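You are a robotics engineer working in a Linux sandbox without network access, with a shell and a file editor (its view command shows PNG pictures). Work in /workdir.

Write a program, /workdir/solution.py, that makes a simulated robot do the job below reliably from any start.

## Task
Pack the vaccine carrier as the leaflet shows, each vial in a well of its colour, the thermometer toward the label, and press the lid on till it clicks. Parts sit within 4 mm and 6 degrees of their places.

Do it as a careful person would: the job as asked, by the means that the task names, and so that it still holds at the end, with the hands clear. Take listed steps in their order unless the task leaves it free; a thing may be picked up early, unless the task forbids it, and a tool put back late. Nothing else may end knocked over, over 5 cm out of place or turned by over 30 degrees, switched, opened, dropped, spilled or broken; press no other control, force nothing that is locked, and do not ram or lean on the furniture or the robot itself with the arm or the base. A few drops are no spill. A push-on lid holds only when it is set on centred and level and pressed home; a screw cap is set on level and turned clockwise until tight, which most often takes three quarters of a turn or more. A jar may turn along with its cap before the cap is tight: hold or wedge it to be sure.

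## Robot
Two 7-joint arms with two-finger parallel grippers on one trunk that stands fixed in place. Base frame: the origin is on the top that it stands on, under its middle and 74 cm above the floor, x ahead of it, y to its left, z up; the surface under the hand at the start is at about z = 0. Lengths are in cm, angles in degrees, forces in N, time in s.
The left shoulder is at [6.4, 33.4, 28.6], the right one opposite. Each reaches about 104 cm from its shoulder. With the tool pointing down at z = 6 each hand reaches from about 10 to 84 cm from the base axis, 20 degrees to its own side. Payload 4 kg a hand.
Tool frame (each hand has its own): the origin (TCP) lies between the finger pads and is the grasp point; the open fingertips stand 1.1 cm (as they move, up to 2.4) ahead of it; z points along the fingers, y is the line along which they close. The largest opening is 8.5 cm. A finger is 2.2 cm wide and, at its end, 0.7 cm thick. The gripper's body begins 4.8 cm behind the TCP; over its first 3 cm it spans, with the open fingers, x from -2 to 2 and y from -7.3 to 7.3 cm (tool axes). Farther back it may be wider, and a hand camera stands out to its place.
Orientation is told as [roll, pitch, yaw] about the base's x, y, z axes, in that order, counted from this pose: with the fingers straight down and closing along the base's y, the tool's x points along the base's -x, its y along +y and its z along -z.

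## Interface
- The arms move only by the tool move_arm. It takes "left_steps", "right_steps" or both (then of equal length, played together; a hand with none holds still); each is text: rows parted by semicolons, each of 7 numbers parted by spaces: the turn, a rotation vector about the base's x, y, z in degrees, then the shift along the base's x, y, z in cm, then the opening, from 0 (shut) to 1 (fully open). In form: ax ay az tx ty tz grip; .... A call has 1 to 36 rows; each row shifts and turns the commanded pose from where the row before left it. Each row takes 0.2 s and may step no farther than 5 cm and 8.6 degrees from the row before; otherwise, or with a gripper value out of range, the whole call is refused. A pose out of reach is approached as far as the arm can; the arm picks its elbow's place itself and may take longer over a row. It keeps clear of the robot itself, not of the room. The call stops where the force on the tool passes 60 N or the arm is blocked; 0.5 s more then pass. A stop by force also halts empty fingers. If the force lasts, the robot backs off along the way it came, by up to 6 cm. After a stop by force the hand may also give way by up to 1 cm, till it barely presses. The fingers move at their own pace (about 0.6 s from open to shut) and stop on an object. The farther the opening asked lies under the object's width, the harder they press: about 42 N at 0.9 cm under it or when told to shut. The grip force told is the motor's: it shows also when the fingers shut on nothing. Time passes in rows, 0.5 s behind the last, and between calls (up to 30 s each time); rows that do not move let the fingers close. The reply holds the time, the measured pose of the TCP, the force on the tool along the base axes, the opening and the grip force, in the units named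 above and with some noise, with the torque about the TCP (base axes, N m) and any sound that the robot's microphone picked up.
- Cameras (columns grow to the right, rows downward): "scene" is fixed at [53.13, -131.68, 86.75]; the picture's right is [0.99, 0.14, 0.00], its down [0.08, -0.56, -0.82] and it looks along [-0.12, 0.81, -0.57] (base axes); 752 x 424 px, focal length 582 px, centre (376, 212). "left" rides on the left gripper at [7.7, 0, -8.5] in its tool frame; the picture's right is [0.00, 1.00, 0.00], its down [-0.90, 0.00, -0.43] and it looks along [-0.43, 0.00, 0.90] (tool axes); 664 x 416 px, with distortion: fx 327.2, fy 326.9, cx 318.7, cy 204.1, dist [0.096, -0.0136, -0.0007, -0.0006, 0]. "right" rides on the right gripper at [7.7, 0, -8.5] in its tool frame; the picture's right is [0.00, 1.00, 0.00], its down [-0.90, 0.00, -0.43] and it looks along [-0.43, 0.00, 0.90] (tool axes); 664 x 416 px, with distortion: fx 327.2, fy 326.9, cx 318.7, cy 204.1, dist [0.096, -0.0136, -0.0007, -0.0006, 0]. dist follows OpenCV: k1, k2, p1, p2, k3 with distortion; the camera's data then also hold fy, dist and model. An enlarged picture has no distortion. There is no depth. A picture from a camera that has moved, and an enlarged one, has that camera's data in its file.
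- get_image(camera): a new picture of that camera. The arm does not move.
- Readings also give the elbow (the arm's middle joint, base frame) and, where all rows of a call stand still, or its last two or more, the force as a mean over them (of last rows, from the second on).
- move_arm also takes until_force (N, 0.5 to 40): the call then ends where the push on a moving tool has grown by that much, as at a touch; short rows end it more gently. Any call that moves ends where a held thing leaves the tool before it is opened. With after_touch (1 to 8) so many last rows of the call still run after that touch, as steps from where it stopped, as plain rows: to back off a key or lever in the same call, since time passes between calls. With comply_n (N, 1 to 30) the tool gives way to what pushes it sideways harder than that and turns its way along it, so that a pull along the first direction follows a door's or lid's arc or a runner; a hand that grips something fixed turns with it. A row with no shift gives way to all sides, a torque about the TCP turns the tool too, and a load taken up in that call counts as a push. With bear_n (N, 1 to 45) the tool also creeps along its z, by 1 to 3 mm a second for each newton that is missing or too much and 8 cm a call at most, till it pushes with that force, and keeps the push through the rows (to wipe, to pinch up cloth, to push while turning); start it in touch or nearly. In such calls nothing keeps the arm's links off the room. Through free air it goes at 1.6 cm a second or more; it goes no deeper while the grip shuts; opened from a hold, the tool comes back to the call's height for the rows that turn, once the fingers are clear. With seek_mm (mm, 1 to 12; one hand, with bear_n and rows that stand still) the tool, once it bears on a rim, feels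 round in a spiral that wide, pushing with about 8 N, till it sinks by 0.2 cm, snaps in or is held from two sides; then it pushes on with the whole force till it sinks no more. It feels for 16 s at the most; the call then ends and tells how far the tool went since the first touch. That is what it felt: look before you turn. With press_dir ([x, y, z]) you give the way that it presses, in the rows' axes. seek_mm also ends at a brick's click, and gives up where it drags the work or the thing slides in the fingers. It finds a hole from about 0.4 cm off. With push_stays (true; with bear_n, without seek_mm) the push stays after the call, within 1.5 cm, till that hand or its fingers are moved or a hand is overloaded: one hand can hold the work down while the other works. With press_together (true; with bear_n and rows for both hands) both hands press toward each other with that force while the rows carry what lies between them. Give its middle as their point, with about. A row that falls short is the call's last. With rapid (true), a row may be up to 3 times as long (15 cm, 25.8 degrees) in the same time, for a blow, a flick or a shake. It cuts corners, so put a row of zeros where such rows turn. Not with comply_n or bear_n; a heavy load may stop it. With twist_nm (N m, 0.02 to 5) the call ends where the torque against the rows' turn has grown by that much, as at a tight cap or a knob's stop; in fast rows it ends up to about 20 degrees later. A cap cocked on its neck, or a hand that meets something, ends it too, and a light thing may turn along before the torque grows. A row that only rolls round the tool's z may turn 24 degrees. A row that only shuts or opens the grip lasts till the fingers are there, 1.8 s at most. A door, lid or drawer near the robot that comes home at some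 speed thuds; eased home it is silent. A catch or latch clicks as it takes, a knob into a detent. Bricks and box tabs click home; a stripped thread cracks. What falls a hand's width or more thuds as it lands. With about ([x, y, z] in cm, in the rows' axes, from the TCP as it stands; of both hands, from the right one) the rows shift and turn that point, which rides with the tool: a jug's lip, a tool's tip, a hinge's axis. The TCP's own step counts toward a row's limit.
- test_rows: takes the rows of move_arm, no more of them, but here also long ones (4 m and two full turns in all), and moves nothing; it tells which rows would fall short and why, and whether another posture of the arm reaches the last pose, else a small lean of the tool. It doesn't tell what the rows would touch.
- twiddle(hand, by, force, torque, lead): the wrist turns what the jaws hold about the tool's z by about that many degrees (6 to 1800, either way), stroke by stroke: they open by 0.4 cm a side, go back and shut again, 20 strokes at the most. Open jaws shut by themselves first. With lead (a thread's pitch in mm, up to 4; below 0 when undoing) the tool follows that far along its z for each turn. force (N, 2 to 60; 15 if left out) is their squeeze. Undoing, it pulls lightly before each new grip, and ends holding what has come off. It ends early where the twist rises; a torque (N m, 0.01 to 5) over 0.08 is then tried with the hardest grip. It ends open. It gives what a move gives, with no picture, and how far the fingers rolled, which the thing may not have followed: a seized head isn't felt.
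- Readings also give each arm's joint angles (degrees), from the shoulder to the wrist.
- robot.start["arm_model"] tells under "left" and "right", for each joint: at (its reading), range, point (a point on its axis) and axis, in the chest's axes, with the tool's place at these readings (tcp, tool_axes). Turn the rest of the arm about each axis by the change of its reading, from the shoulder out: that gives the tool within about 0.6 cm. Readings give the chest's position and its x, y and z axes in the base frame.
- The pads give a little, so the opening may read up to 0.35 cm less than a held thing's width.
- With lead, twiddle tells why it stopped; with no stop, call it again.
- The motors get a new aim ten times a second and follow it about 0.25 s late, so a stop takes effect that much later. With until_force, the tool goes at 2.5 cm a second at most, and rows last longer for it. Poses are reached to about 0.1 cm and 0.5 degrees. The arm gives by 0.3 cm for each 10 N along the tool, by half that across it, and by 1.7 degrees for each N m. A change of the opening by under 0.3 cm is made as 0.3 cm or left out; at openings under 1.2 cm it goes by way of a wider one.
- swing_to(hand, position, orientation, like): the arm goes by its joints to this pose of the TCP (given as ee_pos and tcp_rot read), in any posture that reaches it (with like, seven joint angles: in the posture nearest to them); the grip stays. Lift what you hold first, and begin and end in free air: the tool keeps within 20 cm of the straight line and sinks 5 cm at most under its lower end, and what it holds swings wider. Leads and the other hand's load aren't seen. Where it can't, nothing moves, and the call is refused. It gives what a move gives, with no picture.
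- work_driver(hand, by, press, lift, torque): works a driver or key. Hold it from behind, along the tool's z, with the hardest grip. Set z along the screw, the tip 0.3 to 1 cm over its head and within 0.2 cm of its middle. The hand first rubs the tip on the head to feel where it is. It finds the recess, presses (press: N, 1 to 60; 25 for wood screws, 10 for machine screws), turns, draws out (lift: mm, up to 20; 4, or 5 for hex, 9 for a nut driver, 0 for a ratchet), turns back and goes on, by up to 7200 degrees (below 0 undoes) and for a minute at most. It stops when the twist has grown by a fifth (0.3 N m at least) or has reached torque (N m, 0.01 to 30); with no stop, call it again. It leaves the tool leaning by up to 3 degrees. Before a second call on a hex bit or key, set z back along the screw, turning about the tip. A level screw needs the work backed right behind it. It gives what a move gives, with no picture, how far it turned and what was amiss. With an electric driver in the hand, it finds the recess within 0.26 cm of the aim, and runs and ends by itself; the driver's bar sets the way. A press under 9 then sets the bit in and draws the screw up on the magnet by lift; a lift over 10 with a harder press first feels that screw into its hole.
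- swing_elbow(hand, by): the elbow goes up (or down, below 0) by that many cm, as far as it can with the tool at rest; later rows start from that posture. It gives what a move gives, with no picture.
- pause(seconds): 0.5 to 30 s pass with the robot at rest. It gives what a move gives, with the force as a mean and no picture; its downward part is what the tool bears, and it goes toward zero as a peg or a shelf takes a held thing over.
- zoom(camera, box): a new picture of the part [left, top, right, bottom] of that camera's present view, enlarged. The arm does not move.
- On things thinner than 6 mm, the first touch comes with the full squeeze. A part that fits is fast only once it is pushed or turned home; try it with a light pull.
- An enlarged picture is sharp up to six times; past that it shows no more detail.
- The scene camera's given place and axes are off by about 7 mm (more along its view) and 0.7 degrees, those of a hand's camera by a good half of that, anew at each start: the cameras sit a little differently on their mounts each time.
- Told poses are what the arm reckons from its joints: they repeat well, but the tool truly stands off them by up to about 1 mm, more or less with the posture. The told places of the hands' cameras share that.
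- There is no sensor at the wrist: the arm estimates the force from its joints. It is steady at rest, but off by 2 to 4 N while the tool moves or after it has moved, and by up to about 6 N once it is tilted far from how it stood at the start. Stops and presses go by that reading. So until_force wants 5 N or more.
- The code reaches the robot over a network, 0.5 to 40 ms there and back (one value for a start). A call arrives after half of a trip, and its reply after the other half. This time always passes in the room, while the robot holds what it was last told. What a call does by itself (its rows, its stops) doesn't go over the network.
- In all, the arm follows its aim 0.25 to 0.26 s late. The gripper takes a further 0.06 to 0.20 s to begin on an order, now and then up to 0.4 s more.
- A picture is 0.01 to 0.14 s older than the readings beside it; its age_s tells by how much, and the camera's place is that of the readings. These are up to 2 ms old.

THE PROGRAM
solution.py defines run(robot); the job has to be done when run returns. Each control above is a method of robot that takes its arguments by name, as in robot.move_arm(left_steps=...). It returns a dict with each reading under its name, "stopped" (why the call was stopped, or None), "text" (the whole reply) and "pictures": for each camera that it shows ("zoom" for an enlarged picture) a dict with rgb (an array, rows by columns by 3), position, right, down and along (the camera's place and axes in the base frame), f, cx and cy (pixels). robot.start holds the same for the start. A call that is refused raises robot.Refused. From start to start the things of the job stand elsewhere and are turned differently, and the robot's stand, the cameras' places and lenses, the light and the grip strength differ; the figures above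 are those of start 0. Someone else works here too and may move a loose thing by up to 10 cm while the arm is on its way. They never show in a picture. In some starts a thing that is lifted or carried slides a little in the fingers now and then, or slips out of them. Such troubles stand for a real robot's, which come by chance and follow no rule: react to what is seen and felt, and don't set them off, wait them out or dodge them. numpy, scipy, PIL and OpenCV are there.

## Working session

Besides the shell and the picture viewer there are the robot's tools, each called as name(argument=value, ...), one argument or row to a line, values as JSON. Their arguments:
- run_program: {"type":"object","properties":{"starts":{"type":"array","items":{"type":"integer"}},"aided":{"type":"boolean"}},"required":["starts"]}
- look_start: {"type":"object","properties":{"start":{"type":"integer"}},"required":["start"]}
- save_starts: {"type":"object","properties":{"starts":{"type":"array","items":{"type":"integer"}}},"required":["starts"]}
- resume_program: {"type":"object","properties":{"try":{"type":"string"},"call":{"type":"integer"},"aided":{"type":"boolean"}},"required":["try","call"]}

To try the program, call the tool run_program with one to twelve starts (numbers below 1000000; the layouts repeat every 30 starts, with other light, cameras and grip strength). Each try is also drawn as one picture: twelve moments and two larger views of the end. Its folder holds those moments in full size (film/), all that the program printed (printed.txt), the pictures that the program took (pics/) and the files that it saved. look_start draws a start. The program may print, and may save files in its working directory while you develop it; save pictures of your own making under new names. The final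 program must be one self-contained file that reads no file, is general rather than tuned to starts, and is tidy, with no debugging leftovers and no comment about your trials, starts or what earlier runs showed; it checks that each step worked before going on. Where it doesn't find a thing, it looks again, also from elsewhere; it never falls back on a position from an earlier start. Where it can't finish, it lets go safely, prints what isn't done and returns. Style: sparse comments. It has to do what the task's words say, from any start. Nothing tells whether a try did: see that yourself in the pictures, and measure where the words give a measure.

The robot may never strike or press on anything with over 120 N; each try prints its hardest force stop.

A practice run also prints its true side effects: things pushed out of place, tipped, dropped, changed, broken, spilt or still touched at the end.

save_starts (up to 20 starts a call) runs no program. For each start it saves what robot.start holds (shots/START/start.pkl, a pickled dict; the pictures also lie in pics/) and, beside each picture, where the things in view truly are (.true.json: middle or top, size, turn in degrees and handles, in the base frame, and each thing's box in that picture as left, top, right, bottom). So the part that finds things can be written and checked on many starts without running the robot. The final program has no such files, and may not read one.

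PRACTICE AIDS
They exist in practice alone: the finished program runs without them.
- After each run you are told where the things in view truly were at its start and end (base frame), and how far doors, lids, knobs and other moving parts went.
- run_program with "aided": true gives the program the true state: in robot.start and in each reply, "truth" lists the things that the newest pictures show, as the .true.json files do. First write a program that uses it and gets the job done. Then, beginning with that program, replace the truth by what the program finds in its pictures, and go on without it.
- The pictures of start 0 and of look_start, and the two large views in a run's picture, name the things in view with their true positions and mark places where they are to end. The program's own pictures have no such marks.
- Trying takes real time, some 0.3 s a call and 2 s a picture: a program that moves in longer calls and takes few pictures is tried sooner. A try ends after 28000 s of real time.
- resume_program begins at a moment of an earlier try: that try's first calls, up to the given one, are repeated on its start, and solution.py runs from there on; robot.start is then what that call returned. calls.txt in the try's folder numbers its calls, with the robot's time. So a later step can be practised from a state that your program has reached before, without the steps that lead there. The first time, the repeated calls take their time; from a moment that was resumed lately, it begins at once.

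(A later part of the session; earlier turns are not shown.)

```bash
cd /workdir/dev; cat c_things.py d_table.py
```

```text
# ---------------------------------------------------------------- the things

def four(*blocks):
    return [b.moved(turn(z=90 * k)) for k in range(4) for b in blocks]


def vial(colour):
    return [cylinder(1.07, 4.6, 5.0, colour=colour), cylinder(1.22, 2.22, 3.1, colour=colour),
            cylinder(1.18, 0, 3.6), cylinder(1.0, 3.6, 4.6)]


CARRIER = [block(18.6, 18.6, 8.7, 9.7, colour='blue', hole=True), block(17, 17, 0, 2.0),
           *four(block(20.4, 2.1, 0, 8.7, y=9.4), block(18.6, 1.0, 8.7, 9.7, y=8.8), block(3, 3, 2, 9.7, 6.85, 6.85))]
LABEL = shift(0, -10.6, 4.5) @ turn(x=90)
PACK = [block(10.5, 2.82, 0, 9.53, corner=0.53, edge=0.53, colour='ice'),
        cylinder(0.84, 9.58, 9.6, colour='ice', hole=True)]
WELLS = [(x, y, colour) for x, colour in ((-2.7, 'red'), (2.7, 'green')) for y in (-2.7, 2.7)]
INSERT = [*(cylinder(1.52, 0.35, 2.15, x, y, colour=colour) for x, y, colour in WELLS),
          block(1.85, 3.35, 2.1, 2.2, y=-3.1, colour='light'), block(1.8, 3.3, 0.4, 2.1, y=-3.1),
          block(10, 10, 0, 0.35, corner=2.2), cylinder(0.45, 0.4, 5.8), cylinder(0.7, 5.8, 7.2)]
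THERMOMETER = [block(2.72, 1.21, 0, 6.8, corner=0.18, edge=0.18, colour='yellow'),
               *(block(2.3, 0.01, 0.72, 6.6, y=y, colour='light') for y in (-0.61, 0.61))]
TAB = [block(1.8, 1.8, 3.38, 3.4, colour='raised')]
FOAM = [block(10.2, 10.2, 1.58, 1.6, corner=0.1, colour='dark'), block(10.0, 10.0, 0, 1.5), block(1.7, 1.7, 1.6, 3.3),
        *four(Block(shift(0, -5.09, 0.78) @ turn(x=90), (5.0, 0.76, 0.01), colour='dark'))]
LID = [block(10.93, 1.58, 7.8, 9.2, corner=0.4, edge=0.4, colour='blue'),
       *(block(1.4, 1.6, 6.2, 8.2, x, corner=0.3, colour='blue') for x in (-4.72, 4.72)),
       block(21.08, 21.08, 5.4, 6.2, corner=1.55, edge=0.4, colour='light'), block(20.8, 20.8, 0, 5.4, corner=1.5)]
RACK = [block(24.6, 9.2, 0, 2.4),
        *(block(0.3, 8.2, 2.5, 2.6, slot + side, colour='light') for slot in (-9, -3, 3, 9) for side in (-1.75, 1.75))]


@dataclass
class Grip:
    height: float
    lean: float = 0.0
    aside: float = 0.0      # from the thing's middle, along its length
    short: float = 0.0      # how far above the seat the ice packs stop a hand with this grip
    width: float = None     # given for a grip across the thing's length, not its thickness
    makeshift: bool = False # can move a lying thing, but not stand it up


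@dataclass(eq=False)
class Kind:
    name: str
    shapes: list
    count: int = 1
    period: int = 180       # the turn after which it looks the same
    width: float = 0.0      # across the part that is gripped
    facing: int = 180       # the step between the ways that the hand can face it
    grips: list = ()        # best first
    mishaps: list = ()      # how it may have landed: turn about its x and height of its middle
    marks: list = ()        # patches that have (1) or lack (-1) a paint when it is the right way up
    shut_to: float = 0.0
    choosy: float = 0.2     # the merit lost with each grip further down the list

    def __post_init__(self):
        self.skin = np.vstack([[s.pose[:3, 3], *s.skin()] for s in self.shapes if not s.hole])
        self.height = self.skin[:, 2].max()
        self.middle = shift(z=self.height / 2)

    def span(self, grip):
        return grip.width or self.width

    def grasp(self, grip, facing):
        return (turn(z=facing + 90 * bool(grip.width)) @ shift(grip.aside, 0, grip.height)
                @ tool(0, grip.lean) @ shift(z=0.8 - tip_depth(self.span(grip))))


def leaning(height, leans=(0, 12, -12, 22, -22, 33, -33), aside=0.0):
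    """Grips whose lowest fingertip corner stays at one height."""
    return [Grip(height + 1.1 * np.sin(a) + 0.8 * np.cos(a) - 0.8, lean, aside)
            for lean, a in zip(leans, np.radians(np.abs(leans)))]


def from_above(height, aside, width=None):
    """Grips on a lying thing, with the camera toward its head or its foot."""
    return [Grip(height, side * lean, side * (aside + 0.015 * abs(lean - 90)), width=width, makeshift=True)
            for lean in (90, 70, 110) for side in (1, -1)]


PACK_GRIPS = leaning(8.75) + leaning(8.75, (0, 12, 22, 33, 45), 3.0) + leaning(8.75, (0, -12, -22, -33, -45), -3.0)
VIAL_GRIPS = [Grip(3.7, 27), Grip(4.2, 19, short=0.85), Grip(4.2, -19, short=0.85), Grip(4.4, 10, short=1.0),
              Grip(4.4, -10, short=1.0), Grip(4.6, short=1.15), Grip(4.4, -30), Grip(4.1, -38, -0.5),
              Grip(4.1, -45, -0.5), Grip(2.6, 60, 0.35), Grip(2.6, 48, 0.35), *from_above(2.2, 0.0)]
THERMOMETER_GRIPS = leaning(6.1) + [Grip(4.2, lean, 0.86, width=2.7) for lean in (60, 48)] + from_above(3.4, 0.5, 2.7)
FOAM_GRIPS = leaning(2.6, (15, 24, 33, 0, -12, -22, -33))
PACK_MARKS = [('ice', shift(z=4.77) @ turn(y=a) @ shift(z=5.25 if a % 180 else 4.8), (0.4, 0.4), 1 if a else -1)
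              for a in (0, 90, 180, 270)]
SCALE_MARKS = [('yellow', shift(z=z) @ turn(x=a) @ shift(z=0.62), (0.8, 0.05), sign)
               for z, sign in ((0.45, 1), (6.35, -1)) for a in (90, -90)]

carrier = Kind('carrier', CARRIER, period=90)
ice_pack = Kind('ice pack', PACK, 4, 180, 2.8, 180, PACK_GRIPS, [(90, 1.4), (90, 4.2), (0, 7.5)], PACK_MARKS)
insert = Kind('vial insert', INSERT, 1, 360, 1.4, 15, leaning(6.4), [(0, 6.2), (0, 14.0)])
vaccine = Kind('vaccine vial', vial('red'), 2, 15, 2.3, 15, VIAL_GRIPS, [(90, 1.2)])
diluent = Kind('diluent vial', vial('green'), 2, 15, 2.3, 15, VIAL_GRIPS, [(90, 1.2)])
thermometer = Kind('thermometer', THERMOMETER, 1, 180, 1.2, 180, THERMOMETER_GRIPS, [(90, 0.6)], SCALE_MARKS)
foam = Kind('foam pad', FOAM, 1, 90, 1.8, 90, FOAM_GRIPS, [(0, 12.5), (0, 3.2)], shut_to=1.2, choosy=0.6)
lid = Kind('lid', LID, 1, 180, 1.6, 180, [Grip(7.3)], [(0, 15.0), (0, 6.5)])


@dataclass(eq=False)
class Seat:
    kind: Kind
    holder: Kind
    pose: np.ndarray


# The leaflet's steps. The carrier's label and the insert's pocket both face their own -y.
STEPS = [[Seat(ice_pack, carrier, turn(z=90 * k) @ shift(0, 6.85, 2.0)) for k in range(4)],
         [Seat(insert, carrier, shift(z=2.0))],
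         [Seat(vaccine if colour == 'red' else diluent, insert, shift(x, y, 0.4)) for x, y, colour in WELLS],
         [Seat(thermometer, insert, shift(0, -3.1, 0.4) @ turn(z=90))],
         [Seat(foam, carrier, shift(z=9.7))],
         [Seat(lid, carrier, shift(z=8.7))]]


@dataclass(eq=False)
class Thing:
    kind: Kind
    pose: np.ndarray
    telling: list = None    # the shapes to go by, if not all of them
    regripped: bool = False

    @property
    def solids(self):
        return placed(self.kind.shapes, self.pose)

    @property
    def middle(self):
        return self.pose @ self.kind.middle

    @property
    def upright(self):
        return tilt_of(self.pose) < 4

    @property
    def on_table(self):
        return self.upright and abs(self.pose[2, 3]) < 1

    def fit(self, views, solids, doubt=STANDING, **options):
        if self.kind.period <= 15 and self.upright:
            doubt = (*doubt[:5], 0)
        return fit(self.telling or self.kind.shapes, self.pose, views, doubt, solids, level(self.middle), **options)


# ---------------------------------------------------------------- the table

WORKSPACE = (35.0, -12.0, 0.0), 50.0
SURROUNDINGS = 60.0
LEAFLET_DOUBT = (0, 3.5, 0)


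def guesses(kind, rest, period, views, solids, around, count):
    shapes = placed([s for s in kind.shapes if s.colour != 'light' or tilt_of(rest) > 0], rest)
    yaws = range(0, period, 15 if period <= 15 else 10)
    places = likely_places(shapes, views, at_height(around, 0)[:3, 3], SURROUNDINGS, yaws, 40, solids)
    poses = [T @ rest for T in places if spread(T, around) < SURROUNDINGS]
    return [T for T in poses if clearance(carry(T, kind.skin), solids, 0) > -1.5][:count]


def amiss(kind, fits):
    return [best for best in fits if not Thing(kind, best.pose).on_table]


def standing(kind, views, solids, wanted, around):
    """Fits of things of this kind that stand on the table, or nearly so."""
    wide = (2.0, 1.5, *REACHES)
    fits = [Thing(kind, T).fit(views, solids, (3, 3, 0.4, 0, 0, 20), reaches=wide)
            for T in guesses(kind, np.eye(4), kind.period, views, solids, around, wanted + 4)]
    # Only ice packs may stand a little higher, in their rack.
    fits = [best if kind is ice_pack else replace(best, pose=at_height(best.pose, 0))
            for best in fits if abs(best.pose[2, 3]) < 1]
    doubtful = [Thing(kind, best.pose) for best in fits if 0.4 < best.support < {ice_pack: 0.8, foam: 0.6}.get(kind, 0)]
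    reaches = wide if kind is foam else REACHES
    return fits + amiss(kind, [thing.fit(views, solids, TUMBLED, reaches=reaches) for thing in doubtful])


def nearest(views, pose, count=5):
    point = pose[None, :3, 3]
    return sorted(views, key=lambda view: (not view.shows(point)[0], np.linalg.norm(view.eye - point)))[:count]


def fallen(kind, views, solids, around):
    """Fits of a thing of this kind that has toppled or landed on something."""
    starts = []
    for tip, height in kind.mishaps:
        rest = shift(z=height) @ turn(x=tip) @ inv(kind.middle)
        for T in guesses(kind, rest, 360 if tip else kind.period, views, solids, around, 2 if kind is ice_pack else 4):
            middle = level(T @ kind.middle)
            leans = itertools.product((0, 90, 180, 270), (25, 55)) if kind is ice_pack else ()
            tilts = [shift(z=lean / 25) @ turn(z=toward) @ turn(x=lean) for toward, lean in leans]
            starts += [T, *(middle @ tilt @ inv(middle) @ T for tilt in tilts)]
    rough = [Thing(kind, T).fit(nearest(views, T), solids, TUMBLED, reaches=(2.5, 2.0, 1.5, 1.0, 0.5)) for T in starts]
    rough = sorted(amiss(kind, rough), key=lambda f: -f.weight)[:3]
    return amiss(kind, [right_way_up(kind, best.pose, nearest(views, best.pose, 9), solids) for best in rough])


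def right_way_up(kind, pose, views, solids):
    """The best fit among the poses that share this one's outline."""
    def merit(best):
        others = [*solids, *placed(kind.shapes, best.pose)]
        shares = [(painted(colour, best.pose @ patch, half, views, others), sign)
                  for colour, patch, half, sign in kind.marks]
        return best.weight + 0.4 * sum(sign * (np.median(seen) - 0.5) for seen, sign in shares if seen)

    turns = {ice_pack: (0, 90, 180, 270), thermometer: (0, 180), vaccine: (0, 180), diluent: (0, 180)}.get(kind, (0,))
    pivot = shift(z=3.7) if kind.period <= 15 else kind.middle
    poses = [pose @ pivot @ turn(y=a) @ inv(pivot) for a in turns]
    return max((Thing(kind, T).fit(views, solids, TUMBLED) for T in poses), key=merit)


def accepted(kind, fits, solids, wanted):
    """The best of these fits that several views bear out and that stand free of the solids and of each other."""
    found = []
    for best in sorted(fits, key=lambda f: -f.weight * (1 if tilt_of(f.pose) < 0.01 else 0.8)):
        witnesses = ((best.agreed >= 8) & (best.agreed >= best.seen / 2)).sum()
        taken, skin = [*solids, *(s for thing in found for s in thing.solids)], carry(best.pose, kind.skin)
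        free = clearance(skin, taken, 0) > -0.6 and skin[:, 2].min() > -1
        if len(found) < wanted and witnesses >= 2 and best.support > 0.42 and free:
            found.append(Thing(kind, best.pose))
            log('   found', kind.name, found[-1].middle[:3, 3], tilt_of(best.pose), best.support, witnesses)  #D
        elif best.support > 0.35 and free and len(found) < wanted: log('   passed over', kind.name, (best.pose @ kind.middle)[:3, 3], tilt_of(best.pose), best.support, witnesses)  #D
    return found


def find(kind, views, solids, wanted, around):
    """Where things of this kind stand or lie."""
    fits = standing(kind, views, solids, wanted, around)
    found = accepted(kind, [best for best in fits if best.support > 0.65], solids, wanted)
    while len(found) < wanted:
        taken = [*solids, *(s for thing in found for s in thing.solids)]
        more = accepted(kind, fits + fallen(kind, views, taken, around), taken, 1)
        if not more:
            break
        found += more
    return found


def tipped(pad, views, solids):
    """The foam pad as it lies if it has slid off the carrier's posts, else None."""
    doubt, top = (1, 1, 1, 15, 15, 5), level(pad.pose @ shift(z=foam.height))
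    tab = fit(TAB, pad.pose, views, doubt, solids, top, REACHES[2:])
    best = fit(FOAM + TAB, tab.pose, views, doubt, solids, top, REACHES[1:])
    log('   tipped?', tilt_of(best.pose), best.support, err(foam, best.pose))  #D
    return Thing(foam, best.pose, FOAM + TAB) if best.support > 0.4 and tilt_of(best.pose) > 5 else None


def leaflet_in(points):
    """The landmarks on the one steep plane that rises above the things, a block behind them, and one
    for the wall that it may hide."""
    high = points[(points[:, 2] > 12) & (points[:, 2] < 40)]
    if len(high) < 12:
        return np.zeros((0, 3)), []
    a, b, c = high[np.random.default_rng(0).integers(len(high), size=(3, 400))]
    normals = unit(np.cross(b - a, c - a))
    near = np.abs(high @ normals.T - (a * normals).sum(1)) < 0.4
    steep = (np.abs(normals[:, 2]) > 0.15) & (np.abs(normals[:, 2]) < 0.8)
    face = high[near[:, (near.sum(0) * steep).argmax()]]
    face = face[(np.linalg.norm(face[:, None] - face, axis=2) < 6).sum(1) > 3]
    if len(face) < 10:
        return np.zeros((0, 3)), []
    normal = np.linalg.svd(face - face.mean(0), full_matrices=False)[2][2]
    normal *= np.sign(normal[2])
    frame = shift(*face.mean(0)) @ turn(z=heading(normal)) @ turn(y=np.degrees(np.arccos(normal[2])))
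    up, along, _ = carry(inv(frame), face).T
    head, foot = up.min() - 2.5, frame[2, 3] / -frame[2, 0]
    # The end nearer to the robot is the one that is seen well.
    middle = along.min() + 21.2 if frame[:2, 1] @ frame[:2, 3] > 0 else along.max() - 21.2
    leaflet = block(foot - head, 46, -3, 0, (foot + head) / 2, middle).moved(frame)
    return face, [leaflet, block(40, 240, -40, 60, -22).moved(level(frame @ shift(head)))]


class Table:
    """What is known of the things and of what stands around them."""

    def __init__(self, arms):
        self.fixtures = MAST + [b for arm in arms for b in arm.base]
        self.landmarks = np.array([arm.shoulder for arm in arms])
        self.packed, self.loose = [], []
        self.leaflet, self.wall, self.racks, self.fence = [], [], [], None

    def solids(self, *without):
        things = [t for t in self.packed + self.loose if t not in without]
        return self.fixtures + self.leaflet + [s for t in things for s in t.solids]

    def holder(self, kind):
        return next(t for t in self.packed if t.kind is kind)

    def place_of(self, seat):
        return self.holder(seat.holder).pose @ seat.pose

    def move_carrier(self, pose):
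        change = pose @ inv(self.holder(carrier).pose)
        for thing in self.packed:
            thing.pose = change @ thing.pose

    def track_carrier(self, views, in_hand=()):
        """Follows small shifts of the carrier and returns how well the views bear its pose out."""
        pose = self.holder(carrier).pose
        shapes = [s.moved(inv(pose)) for thing in self.packed for s in thing.solids]
        others = self.solids(*self.packed) + list(in_hand)
        best = fit(shapes, pose, views, (1, 1, 0, 0, 0, 5), others, reaches=REACHES[1:])
        log('   carrier', (inv(pose) @ best.pose)[:2, 3], rotvec(inv(pose) @ best.pose)[2], best.support, best.agreed)  #D
        if best.support > 0.35:
            self.move_carrier(best.pose)
        return best.support

    def refind_carrier(self, views):
        """Follows a carrier that has been moved; one that cannot be seen is taken to be covered."""
        old = self.holder(carrier).pose
        for T in likely_places(CARRIER, views, *WORKSPACE, range(0, 90, 6), 3):
            best = fit(CARRIER, T, views, STANDING, reaches=(2.0, *REACHES))
            if best.support > 0.4:
                self.move_carrier(min(quarter_turns(best.pose), key=lambda P: apart(P, old)[1]))
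                return

    def audit(self, seats, views, leniency):
        """Books the seats that are well filled, and returns the things that sit askew in theirs."""
        askew = []
        for seat in [seat for seat in seats if seat.kind is not lid]:
            kind, place = seat.kind, self.place_of(seat)
            # Between the packs the foam's edges are lost in shade, but its tab is not.
            thing = Thing(kind, place, TAB if kind is foam else None)
            if seat.holder is insert:
                top = painted(kind.shapes[0].colour, place @ shift(z=kind.height), (0.4, 0.3), views, self.solids())
                present = min(top, default=0) > 0.7
                log('   audit', kind.name, top and np.array(top), 'TRUE', err(kind, place)) if max(top, default=1) > .1 else 0  #D
            else:
                best = thing.fit(views, self.solids(), (1, 1, 1, 0, 0, 0) if kind is foam else (1, 1, 0, 0, 0, 10))
                present, thing.pose = best.support > 0.42, best.pose
                log('   audit', kind.name, (inv(place) @ best.pose)[:3, 3], rotvec(inv(place) @ best.pose), best.support, best.agreed, 'TRUE', err(kind, place)) if best.support > .2 else 0  #D
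                if present and kind is foam:
                    thing = tipped(thing, views, self.solids()) or thing
            gap, angle = apart(thing.pose, place)
            if present and gap < leniency * (0.32 if kind in (insert, foam) else 0.6) and angle < leniency * 4.0:
                self.packed.append(thing)
                seats.remove(seat)
            elif present:
                askew.append(thing)
        return askew

    def take_stock(self, views, known):
        """Finds the loose things anew and returns the kinds of which some were not found."""
        around = self.holder(carrier).pose
        if not self.leaflet:
            face, blocks = leaflet_in(landmarks(views))
            self.leaflet, self.wall, self.landmarks = blocks[:1], blocks[1:], np.vstack([self.landmarks, face])
        self.loose, missing = list(known), []
        for kind in (lid, ice_pack, insert, foam, thermometer, vaccine, diluent):
            wanted = kind.count - sum(t.kind is kind for t in self.packed + known)
            solids = [replace(s, half=np.subtract(s.half, LEAFLET_DOUBT)) if s in self.leaflet else s
                      for s in self.solids()]
            found = find(kind, views, solids, wanted, around) if wanted else []
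            self.loose += found
            if len(found) < wanted:
                missing.append(kind)
        self.fence_in(t for t in self.loose + self.packed if t.upright)
        self.find_rack(views)
        return missing

    def fence_in(self, things):
        self.landmarks = np.vstack([self.landmarks, *(t.middle[:3, 3] for t in things)])
        self.fence = ConvexHull(self.landmarks[:, :2]).equations

    def find_rack(self, views):
        """Where things hide a part of the rack, its place is in doubt by whole slots."""
        raised = [t for t in self.loose if t.kind is ice_pack and t.middle[2, 3] > 2]
        others = self.solids(*raised)
        places = likely_places(RACK, views, self.holder(carrier).pose[:3, 3], SURROUNDINGS, range(0, 180, 4), 12)
        racks = [rack for rack in map(RACK[0].moved, places) if clearance(rack.skin(), others, 0) > -1][:3]
        hidden = any(clearance(t.middle[None, :3, 3], racks) < 4 for t in raised)
        self.racks = racks if hidden else racks[:1]

    def overreach(self, points, margin=7.0):
        """How far these points stand out of the area that is known to be table, free of walls."""
        if self.fence is None:
            return 0.0
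        return max(0.0, (points[:, :2] @ self.fence[:, :2].T + self.fence[:, 2]).max() - margin)
```

```bash
cd /workdir/dev; cat f_job.py
```

```text
# ---------------------------------------------------------------- the job

REST_BEARING = {'left': -55, 'right': -10}
SWEEPS = {'right': ((25, 10), (-15, 12), (-15, 34), (10, 42), (35, 36), (65, 26), (65, 5)),
          'left': ((-55, 10), (-75, 25), (-45, 30), (-30, 5))}
NUDGES = ((0, 0), (0, 0), (0.12, 0), (-0.12, 0), (0, 0.12), (0, -0.12))
PATIENCE = 18


class Job:
    def __init__(self, robot):
        self.right, self.left = self.arms = Arm(robot, 'right'), Arm(robot, 'left')
        self.arm, self.table = self.right, Table(self.arms)
        self.open_seats = [list(step) for step in STEPS]
        self.held, self.in_hand, self.held_width = None, None, 0.0
        self.setbacks = self.puts = 0
        self.troubles = Setback, ValueError, robot.Refused

    # ------------------------------------------------------------ getting about

    def must(self, stopped=None):
        """Raises a setback if the held thing is gone or the move was stopped."""
        arm, thing = self.arm, self.held
        if thing and (arm.dropped or arm.width < self.held_width - 0.5 or arm.squeeze < 1):
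            log('   dropped at', arm.pose[:3, 3], arm.width, arm.squeeze)  #D
            self.held, thing.pose = None, shift(*arm.pose[:2, 3])
            self.table.loose.append(thing)
            raise Setback(f'the {thing.kind.name} slipped out of the fingers')
        if stopped:
            raise Setback(f'the {arm.side} arm was stopped: {stopped}')

    def way_to(self, T):
        points = hand_points(self.arm.opening)
        if self.held:
            points = np.vstack([points, carry(self.in_hand, self.held.kind.skin)])
        return way(self.table, self.arm, self.arm.pose, T, points)

    def fly(self, T):
        path = self.way_to(T)
        return self.arm.follow(path) if path else 'there is no free way'

    def travel(self, T):
        stopped = self.fly(T)
        if stopped == 'fell short':
            self.unwind()
            stopped = self.fly(T)
        self.must(stopped)

    def unwind(self):
        """Near the shoulder the elbow drifts aside, which costs reach; this brings it up again, out in the open."""
        home = self.arm.polar(REST_BEARING[self.arm.side], 38, 36)
        stopped = self.fly(home)
        self.must(None if stopped == 'fell short' else stopped)
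        self.must(self.arm.swing(home))

    def withdraw(self):
        """Leaves for cruising height by the way that the hand came, or, where the robot's own body
        bars that, backward along the fingers."""
        arm = self.arm
        for _ in range(3):
            if arm.pose[2, 3] > CRUISE - 0.5:
                return
            up = backed(arm.pose, min(6, CRUISE - arm.pose[2, 3]))
            stopped = arm.follow(straight(arm.pose, up, 2.0) + straight(up, entry(arm.pose), 3.0))
            if arm.pose[2, 3] > CRUISE - 4:
                return self.must()
            if stopped != 'fell short':
                break
            arm.line(arm.pose @ shift(z=-2.5))
        self.must(stopped)

    def park(self):
        """Folds the working arm up out of the other one's way."""
        self.withdraw()
        self.unwind()
        self.must(self.arm.swing(self.arm.polar(REST_BEARING[self.arm.side], 18, 63, 180, 80)))

    def get_ready(self):
        for self.arm in self.arms:
            arm = self.arm
            home = arm.polar(REST_BEARING[arm.side], 34, 42, 100 if arm.sign * arm.joints[6] < 0 else 260)
            arm.line(at_height(arm.pose, 42))
            arm.line(shift(*(home[:3, 3] - arm.pose[:3, 3])) @ arm.pose)
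            self.must(arm.swing(home))
        self.park()
        self.arm = self.right

    def use(self, arm):
        if arm is not self.arm:
            self.park()
            self.arm = arm
            self.must(arm.swing(arm.polar(REST_BEARING[arm.side], 38, 36)))
        if self.table.packed and not arm.calibrated:
            self.study_carrier([])
        if arm.joints[1] < 0 or abs(arm.joints[2]) > 25:
            self.unwind()

    # ------------------------------------------------------------ looking

    def views_from(self, poses):
        self.arm.opening = FULL_OPENING
        views = []
        for T in poses:
            self.travel(T)
            views.append(self.arm.look())
        return views

    def views_of(self, point, distance, bearings, lean, leeway=45):
        poses = [vantage(self.table, self.arm, point, distance, bearing, lean, leeway) for bearing in bearings]
        return self.views_from(sorted((T for T in poses if T is not None), key=lambda T: self.arm.posture(T)[4]))

    def sweep(self, arm, turned=0):
        self.use(arm)
        return self.views_from([arm.polar(bearing + turned, 28, 40, 180, outward - abs(turned) / 2)
                                for bearing, outward in SWEEPS[arm.side]])

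    def study_carrier(self, views):
        """Looks at the carrier from all sides, which also calibrates the hand's camera."""
        table, arm = self.table, self.arm
        pose = table.holder(carrier).pose
        top, away = carry(pose, [0, 0, 9]), heading(pose[:3, 3] - arm.shoulder)
        views = views + self.views_of(top, 44, heading(pose[:3, 0]) + np.arange(0, 360, 90), -10)
        views += self.views_of(top, 27, (away + 90, away - 90), 10)
        shapes = [s.moved(inv(pose)) for thing in table.packed for s in thing.solids]
        best = calibrate(arm, shapes, pose, views, table.solids(*table.packed))
        log('calibrated', arm.side, best.pose[:3, 3], best.support, arm.mount[:3, 3], rotvec(arm.mount))  #D
        if best.support < 0.4:
            raise Setback('the carrier is not where it seemed to be')
        arm.calibrated = True
        table.move_carrier(best.pose)
        return views

    def find_carrier(self, views):
        table = self.table
        places = likely_places(CARRIER, views, *WORKSPACE, range(0, 90, 6), 3)
        if not places:
            raise Setback('the carrier is not to be seen')
        fits = [fit(CARRIER, T, views, STANDING, reaches=(2.0, *REACHES)) for T in places]
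        table.packed = [Thing(carrier, max(fits, key=lambda best: best.agreed.sum()).pose)]
        try:
            views = self.study_carrier(views)
            sides = quarter_turns(table.holder(carrier).pose)
            reds = [max(painted('red', side @ LABEL, (6, 2), views, table.solids(), facing=0.12), default=0)
                    for side in sides]
            log('label', np.array(reds))  #D
            if max(reds) < 0.06:
                raise Setback("the carrier's label is not to be seen")
        except Setback:
            table.packed = []
            raise
        table.move_carrier(sides[np.argmax(reds)])
        return views

    def look_inside(self, seats, unbooked=()):
        """Books the seats that are well filled; returns the view from above and the things that sit askew."""
        table, pose = self.table, self.table.holder(carrier).pose
        views = self.views_of(carry(pose, [0, 0, 9]), 27, [yaw_of(self.arm.pose) + 180], 25, 180)
        if not views:
            raise Setback('the carrier cannot be looked into')
        if seats[0].kind is foam:
            # A pad that has tipped off its posts shows only from the side.
            views += self.views_of(carry(pose, [0, 0, 11]), 32, heading(pose[:3, 0]) + np.arange(45, 360, 90), -8)
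        table.track_carrier(views, unbooked)
        return views, table.audit(seats, views, 1 + 0.1 * max(0, self.puts - 1))

    def survey(self, seats):
        """Finds the carrier and everything that is still to be packed, with more and closer looks where needed."""
        table, askew = self.table, []
        views = self.sweep(self.right, (0, 0, 10, -10)[self.setbacks % 4])
        if not table.packed:
            views = self.find_carrier(views)
        else:
            if table.track_carrier(views) < 0.35:
                table.refind_carrier(views)
            inside, askew = self.look_inside(seats)
            views += inside
        before, visited, sweeps = table.loose, [], [(self.right, -15), (self.left, 0)]
        while True:
            missing = table.take_stock(views, askew)
            gone = [t for t in before if t.kind in missing and all(spread(t.pose, u.pose) > 1.5 for u in table.loose)]
            spots = [t.middle for t in table.loose if not t.upright] + [t.middle for t in gone]
            spots = [spot for spot in spots if all(spread(spot, seen) > 6 for seen in visited)]
            for spot in spots:
                if all(spread(spot, seen) > 6 for seen in visited):
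                    visited.append(spot)
                    views += self.views_of(spot[:3, 3], 34, np.arange(0, 360, 90) + 30 * self.setbacks, -5)
            if not spots and missing and sweeps:
                views += self.sweep(*sweeps.pop(0))
            elif not spots:
                break
        log('stock', [(t.kind.name[:4], *t.middle[:3, 3].round(1).tolist(), int(tilt_of(t.pose))) for t in table.loose], len(table.leaflet), len(table.racks))  #D

    def sight(self, thing):
        """Checks that the thing and its neighbours still stand where they stood, and refines its pose."""
        table, view = self.table, self.arm.look()
        best = thing.fit([view], table.solids(thing), reaches=REACHES[1:])
        gap, angle = apart(best.pose, thing.pose)
        log('   sight', gap, angle, best.support, best.seen, err(thing.kind, best.pose))  #D
        if best.support < 0.4 or gap > 1.2 or angle > 10:
            raise Setback(f'the {thing.kind.name} is not where it was')
        thing.pose = best.pose
        for other in table.loose:
            if other is not thing and spread(other.pose, thing.pose) < 25 and not self.setbacks:
                best = other.fit([view], table.solids(other), reaches=REACHES[1:])
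                log('   neighbour', other.kind.name, best.support, best.seen) if best.support < .3 and best.seen[0] > 12 else 0  #D
                if best.seen[0] > 20 and best.support < 0.1:
                    raise Setback(f'the {other.kind.name} is not where it was')

    # ------------------------------------------------------------ taking

    def feasible(self, plan):
        arm, table, thing = self.arm, self.table, plan.thing
        arm.opening = plan.opening
        points, pick = hand_points(arm.opening), thing.pose @ plan.grasp
        # The robot keeps the hand off its own body; a little is held in reserve against that limit.
        closer = shift(*unit(arm.shoulder[:2] - pick[:2, 3]) * (0.05 if self.setbacks else 0.3))
        descent = [[backed(closer @ pick, height)] for height in (6, 3, 0)]
        legs = [way(table, arm, arm.pose, entry(pick), points), *descent, [pick]]
        if plan.seat:
            put = shift(z=plan.grip.short) @ table.place_of(plan.seat) @ plan.in_seat @ plan.grasp
            points = np.vstack([points, carry(inv(plan.grasp), thing.kind.skin)])
            legs += [descent[0], [entry(pick)], way(table, arm, entry(pick), entry(put), points), [put]]
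        return all(legs) and arm.reaches([T for leg in legs for T in leg[::-4][::-1]])

    def choose(self, things, seats):
        """The best plan that an arm can carry out, or None. What lies in the carrier goes first."""
        table = self.table
        inside = [t for t in things if spread(t.middle, table.holder(carrier).pose) < 11]
        ways = inside and plans(table, self.arms, inside, seats) or plans(table, self.arms, things, seats)
        for arm in dict.fromkeys(plan.arm for plan in ways):
            self.use(arm)
            for plan in [plan for plan in ways if plan.arm is arm][:40]:
                log('   try', plan.grip.lean, yaw_of(plan.thing.pose @ plan.grasp), plan.merit) if plan is not ways[0] else 0  #D
                if self.feasible(plan):
                    log('== plan', plan.thing.kind.name, plan.thing.pose[:3, 3], arm.side, plan.merit, ways.index(plan), 'lean', plan.grip.lean, plan.grip.aside, 'tilt', tilt_of(plan.thing.pose), '' if plan.seat else 'STAGE')  #D
                    return plan
        return None

    def pick(self, plan):
        arm, table, thing, kind = self.arm, self.table, plan.thing, plan.thing.kind
        arm.opening = plan.opening
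        self.travel(entry(thing.pose @ plan.grasp))
        self.sight(thing)
        arm.failed_grasps.append(thing.pose @ plan.grasp)
        rise = carry(thing.pose, kind.skin)[:, 2].max() - (thing.pose @ plan.grasp)[2, 3] + 4.5
        self.must(arm.line(backed(thing.pose @ plan.grasp, rise), until_force=10))
        self.sight(thing)
        # A fingertip on the pad would push it off the carrier's posts.
        grasp = thing.pose @ shift(z=0.6 * (kind is foam and not thing.on_table)) @ plan.grasp
        self.must(arm.settle(backed(grasp, rise)))
        self.must(arm.line(grasp, step=0.5, until_force=8) or arm.settle(grasp, gap=0.08))
        self.must(arm.set_fingers(kind.shut_to))
        log('   grip', arm.width, arm.squeeze)  #D
        if not -0.65 < arm.width - kind.span(plan.grip) < 0.45 or arm.squeeze < 2:
            raise Setback(f'the fingers did not close on the {kind.name}')
        if thing.upright:
            thing.pose = self.gripped_pose(thing, plan)
        arm.failed_grasps.pop()
        table.loose.remove(thing)
        self.held, self.in_hand, self.held_width = thing, inv(arm.pose) @ thing.pose, arm.width
        self.withdraw()

    def gripped_shapes(self, kind, in_hand):
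        """Foam narrows along the line on which the fingers close."""
        if kind is not foam:
            return kind.shapes
        loss = np.abs(in_hand[1, :3]) * max(0, 1 - (self.arm.width + 0.02) / kind.width)
        return [replace(s, pose=shift(*-loss * s.pose[:3, 3]) @ s.pose,
                        half=s.half * (1 - loss @ np.abs(s.pose[:3, :3]))) for s in kind.shapes]

    def gripped_pose(self, thing, plan):
        arm, kind = self.arm, thing.kind
        # Held by its handle, the lid shows no edge that tells its place along the handle.
        doubts = {lid: (0, 0.5, 0, 0, 0, 5), foam: (0.2, 0.03, 0, 0, 0, 1), thermometer: (0.5, 0.1, 0, 0, 0, 0.2)}
        doubt = doubts.get(kind, (0.5, 0.5, 0, 0, 0, 5 * (kind.period > 15)))
        shapes = self.gripped_shapes(kind, inv(plan.grasp))
        frame = shift(*thing.pose[:3, 3]) @ turn(z=yaw_of(arm.pose))
        best = fit(shapes, thing.pose, [arm.look()], doubt, self.table.solids(thing), frame, REACHES[1:])
        log('   gripped', (inv(thing.pose @ plan.grasp) @ best.pose @ plan.grasp)[:3, 3], best.support, best.seen, err(kind, best.pose))  #D
        return best.pose if best.support > 0.3 else thing.pose

    # ------------------------------------------------------------ putting

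    def align(self, plan, loosely):
        """Measures the held thing and its seat in one picture, and returns the tool's pose that unites them."""
        arm, table, kind = self.arm, self.table, self.held.kind
        view, shapes = arm.look(), self.gripped_shapes(kind, self.in_hand)
        pads = arm.pose @ shift(z=tip_depth(arm.width) - 0.8)
        frame = shift(*pads[:3, 3]) @ turn(z=yaw_of(pads))
        spin = 10 if kind is insert else 0.3 * (kind.period > 15)
        doubt = (0.4, 0.2, 1.0, 0.5, 4, spin) if loosely else (0.08, 0.08, 1.0, 0.2, 0.7, spin)
        free = {lid: (0, 1, 1, 1, 1, 1), foam: (0.6, 0.3, 1, 0.2, 0.6, 1)}.get(kind, np.ones(6))
        measure = partial(fit, shapes, arm.pose @ self.in_hand, [view], solids=table.solids(), frame=frame)
        best = measure(np.multiply(free, doubt), reaches=REACHES[1:])
        if best.support < 0.55:
            wider = measure(np.multiply(free, (0.6, 0.3, 1.5, 2, 10, 2 * spin)))
            best = wider if wider.support > best.support + 0.1 else best
        d = inv(frame) @ best.pose @ inv(arm.pose @ self.in_hand) @ frame; log('   in hand', d[:3, 3], rotvec(d), best.support, best.seen, 'w', arm.width, err(kind, best.pose))  #D
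        if best.support > 0.3:
            self.in_hand = inv(arm.pose) @ best.pose
        elif kind is not foam:
            raise Setback(f'the {kind.name} has shifted in the fingers')
        in_hand = placed(shapes, arm.pose @ self.in_hand)
        if kind is not lid and table.track_carrier([view], in_hand) < 0.2:
            raise Setback('the carrier is not where it was')
        if plan.seat.holder is insert:
            holder = table.holder(insert)
            wells = holder.fit([view], table.solids(holder) + in_hand, (0.1, 0.1, 0, 0, 0, 1), reaches=REACHES[3:])
            log('   wells', (inv(holder.pose) @ wells.pose)[:2, 3], rotvec(inv(holder.pose) @ wells.pose)[2], wells.support, wells.seen)  #D
            holder.pose = wells.pose
        return table.place_of(plan.seat) @ plan.in_seat @ inv(self.in_hand)

    def lower(self, goal, beyond, enough):
        """Feels its way down to `beyond` below the goal and tells whether it came within `enough` of it."""
        arm = self.arm
        for force in (6, 9):
            start = at_height(goal, arm.pose[2, 3])
            near = at_height(goal, min(start[2, 3], goal[2, 3] + 2.6))
            arm.follow(straight(start, near, 0.4) + straight(near, shift(z=-beyond) @ goal, 0.18), until_force=force)
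            log('   lower', force, arm.pose[2, 3] - goal[2, 3], (arm.pose[:2, 3] - goal[:2, 3]), arm.force, 'w', arm.width)  #D
            self.must()
            if arm.pose[2, 3] - goal[2, 3] < enough:
                return True
        return False

    def put(self, plan):
        arm, table, thing, seat = self.arm, self.table, self.held, plan.seat
        goal = table.place_of(seat) @ plan.in_seat @ inv(self.in_hand)
        self.travel(entry(goal))
        lift = shift(z=(14.2 if thing.kind is lid else 12.8) - table.place_of(seat)[2, 3])
        # The dark foam's edges show only where they stand out against the ice packs.
        lookout = shift(*carry(turn(z=yaw_of(goal)), [-2, 0, 4.5])) @ lift if thing.kind is foam else lift
        arm.heard = ''
        for attempt, nudge in enumerate(NUDGES):
            self.must(arm.line(lookout @ goal, step=2.0) or arm.settle(lookout @ goal, gap=0.1))
            goal = shift(*(table.place_of(seat)[:3, :2] @ nudge)) @ self.align(plan, attempt > 0 or not thing.upright)
            self.must(arm.settle(lift @ goal, gap=0.025, angle=0.15))
            beyond, enough = (-0.5, 1.0) if thing.kind is foam else (0.8, 0.7)
            if plan.grip.short:
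                planned = (table.place_of(seat) @ plan.grasp)[2, 3] + plan.grip.short
                beyond, enough = np.clip(goal[2, 3] - planned, -1.15, beyond), 1.35
            if self.lower(goal, beyond, enough):
                return
        raise Setback(f'the {thing.kind.name} does not go into its place')

    def press_lid(self):
        arm = self.arm
        for force in (32, 40):
            arm.line(shift(z=-2.2) @ arm.pose, step=0.1, until_force=force)
            log('   press', force, arm.pose[:3, 3], arm.force, 'snap' in arm.heard)  #D
            if 'heard: snap' in arm.heard:
                return
        raise Setback('the lid did not click')

    def let_go(self):
        kind, self.held = self.held.kind, None
        if kind is foam:
            # Fingers that are only loosened keep the pad centred as it springs back.
            self.arm.set_fingers(kind.width)
        self.arm.set_fingers(max(self.arm.width + 0.2, kind.width) + (1.4 if kind in (foam, lid) else 0.6))
        self.must(self.arm.line(self.arm.pose @ shift(z=-3), step=1.0))
        self.withdraw()

    def within_reach(self, T):
        path = self.way_to(entry(T))
        return path and self.arm.reaches([*path[::-4][::-1], shift(z=6) @ T, shift(z=3) @ T, T])

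    def set_aside(self, shunned=()):
        """Sets the held thing down in a free place, or else back where it was."""
        arm, thing = self.arm, self.held
        self.withdraw()
        places = itertools.islice(resting_places(self.table, arm, thing, self.in_hand, shunned), 40)
        pose = next((pose for pose in places if self.within_reach(pose @ inv(self.in_hand))), thing.pose)
        goal = pose @ inv(self.in_hand)
        log('   aside', pose[:3, 3], tilt_of(pose), pose is thing.pose)  #D
        arm.failed_grasps.append(goal)
        self.travel(entry(goal))
        self.must(arm.line(shift(z=6) @ goal, step=2.0))
        arm.failed_grasps.pop()
        self.lower(goal, 1.5, 1.5)
        thing.pose, thing.telling = pose, None
        self.table.loose.append(thing)
        self.let_go()

    def pack(self, plan, seats):
        self.pick(plan)
        self.put(plan)
        if plan.thing.kind is lid:
            self.press_lid()
            seats.clear()
            self.let_go()
            return
        self.let_go()
        self.puts += 1
        self.look_inside(seats, placed(plan.thing.kind.shapes, self.table.place_of(plan.seat)))
        if plan.seat in seats:
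            raise Setback(f'the {plan.thing.kind.name} does not sit in its place')

    # ------------------------------------------------------------ a toppled ice pack

    def tip_up(self, thing, arm, facing):
        coming, tipping, leaving = raising(facing)
        self.use(arm)
        arm.opening = FULL_OPENING
        self.travel(entry(lying(thing) @ coming[0]))
        self.sight(thing)
        coming, tipping, leaving = ([lying(thing) @ T for T in poses] for poses in (coming, tipping, leaving))
        self.must(arm.line(shift(z=4) @ coming[0], step=2.0) or arm.line(coming[0], step=0.5, until_force=8))
        self.must(arm.follow(coming) or arm.settle(coming[-1]))
        self.must(arm.play(tipping, arm.pose) or arm.play(leaving, tipping[-1]) or arm.line(entry(coming[0])))

    def drag(self, thing, arm, hold, places):
        self.use(arm)
        arm.opening = FULL_OPENING
        self.travel(entry(places[0] @ hold))
        self.sight(thing)
        self.must(arm.line(shift(z=3) @ places[0] @ hold, step=2.0))
        if not arm.line(shift(z=-1.5) @ places[0] @ hold, step=0.25, until_force=7):
            raise Setback('the fingers did not meet the toppled ice pack')
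        stops = [at_height(place @ hold, arm.pose[2, 3]) for place in (*places[:-1:2], places[-1])]
        path = [T for A, B in zip(stops, stops[1:]) for T in straight(A, B, 0.7, 4)]
        for first in range(0, len(path), 30):
            self.must(arm.play(path[first:first + 30], ([stops[0]] + path)[first], bear_n=14, press_dir=[0, 0, -1]))
        log('   dragged', arm.pose[:3, 3], stops[-1][:3, 3], arm.force)  #D
        arm.line(shift(z=4) @ arm.pose, step=1.0)

    def stroke_for(self, thing, *without):
        """The next stroke toward standing the pack up if these other things were gone, or None."""
        table = self.table
        obstacles, flat = table.solids(thing, *without) + table.racks + table.wall, thing.middle[2, 3] < 1.9
        hold = flat and raiser(self.arms, lying(thing), obstacles, 0)
        if hold:
            return partial(self.tip_up, thing, *hold)
        hold = drag_for(table, self.arms, thing, obstacles, flat)
        return hold and partial(self.drag, thing, *hold)

    def make_room(self, thing):
        """Moves a neighbour of a pack that is boxed in, best one that frees it."""
        skin = carry(thing.pose, thing.kind.skin)
        others = sorted((t for t in self.table.loose if t.on_table), key=lambda t: clearance(skin, t.solids, 30))
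        for other in sorted(others[:3], key=lambda other: not self.stroke_for(thing, other)):
            plan = self.choose([other], [])
            if plan:
                self.pick(plan)
                return self.set_aside([thing])
        raise Setback('the toppled ice pack is boxed in')

    def right_pack(self, thing):
        self.table.fence_in([thing])
        stroke = self.stroke_for(thing)
        log('== right pack', thing.middle[:3, 3], tilt_of(thing.pose), stroke and stroke.func.__name__)  #D
        if stroke:
            stroke()
            thing.pose = shift(*self.arm.pose[:2, 3])
        else:
            self.make_room(thing)

    # ------------------------------------------------------------ the whole

    def free_the_hand(self):
        if self.held:
            self.set_aside()
        elif self.arm.opening < self.arm.width - 0.05 or self.arm.opening < 1.6:
            self.arm.set_fingers(self.arm.width + FINGER_ROOM)
        self.withdraw()

    def advance(self, seats):
        things = [t for t in self.table.loose if t.kind in {seat.kind for seat in seats}]
        plan = self.choose(things, seats)
        toppled = [t for t in things if t.kind is ice_pack and abs(t.pose[2, 1]) > 0.6]
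        if plan and plan.seat:
            self.pack(plan, seats)
        elif plan:
            plan.thing.regripped = True
            self.pick(plan)
            self.set_aside()
        elif toppled:
            # Without a setback, the last survey dates from when the rack was still hidden by packs.
            if self.setbacks:
                self.right_pack(toppled[self.setbacks % len(toppled)])
            raise Setback('an ice pack lay on its side')
        elif things:
            raise Setback(f'the {things[0].kind.name} cannot be reached')
        else:
            raise Setback(f'no {seats[0].kind.name} is to be seen')

    def work(self):
        self.get_ready()
        informed = False
        informed = bool(self.table.loose)  #D
        for seats in self.open_seats:
            informed &= all(t.upright for t in self.table.loose if t.kind in {seat.kind for seat in seats})
            while seats:
                wanting = len(seats)
                try:
                    if informed:
                        self.advance(seats)
                    else:
                        self.free_the_hand()
                        self.survey(seats)
                        informed = True
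                except self.troubles as setback:
                    print(f'Setback: {setback}.')
                    log('SETBACK', setback, traceback.format_exc() * isinstance(setback, ValueError)); self.arm.look()  #D
                    self.setbacks, informed = self.setbacks + 1, False
                    if self.setbacks > PATIENCE:
                        raise
                if len(seats) < wanting:
                    self.setbacks = self.puts = 0
        self.arm.line(shift(z=8) @ self.arm.pose)


def run(robot):
    job = Job(robot)
    try:
        job.work()
        print('The carrier is packed and its lid has clicked shut.')
    except job.troubles:
        print('Giving up. Not packed:', ', '.join(seat.kind.name for seats in job.open_seats for seat in seats))
        with suppress(*job.troubles):
            job.free_the_hand()
```

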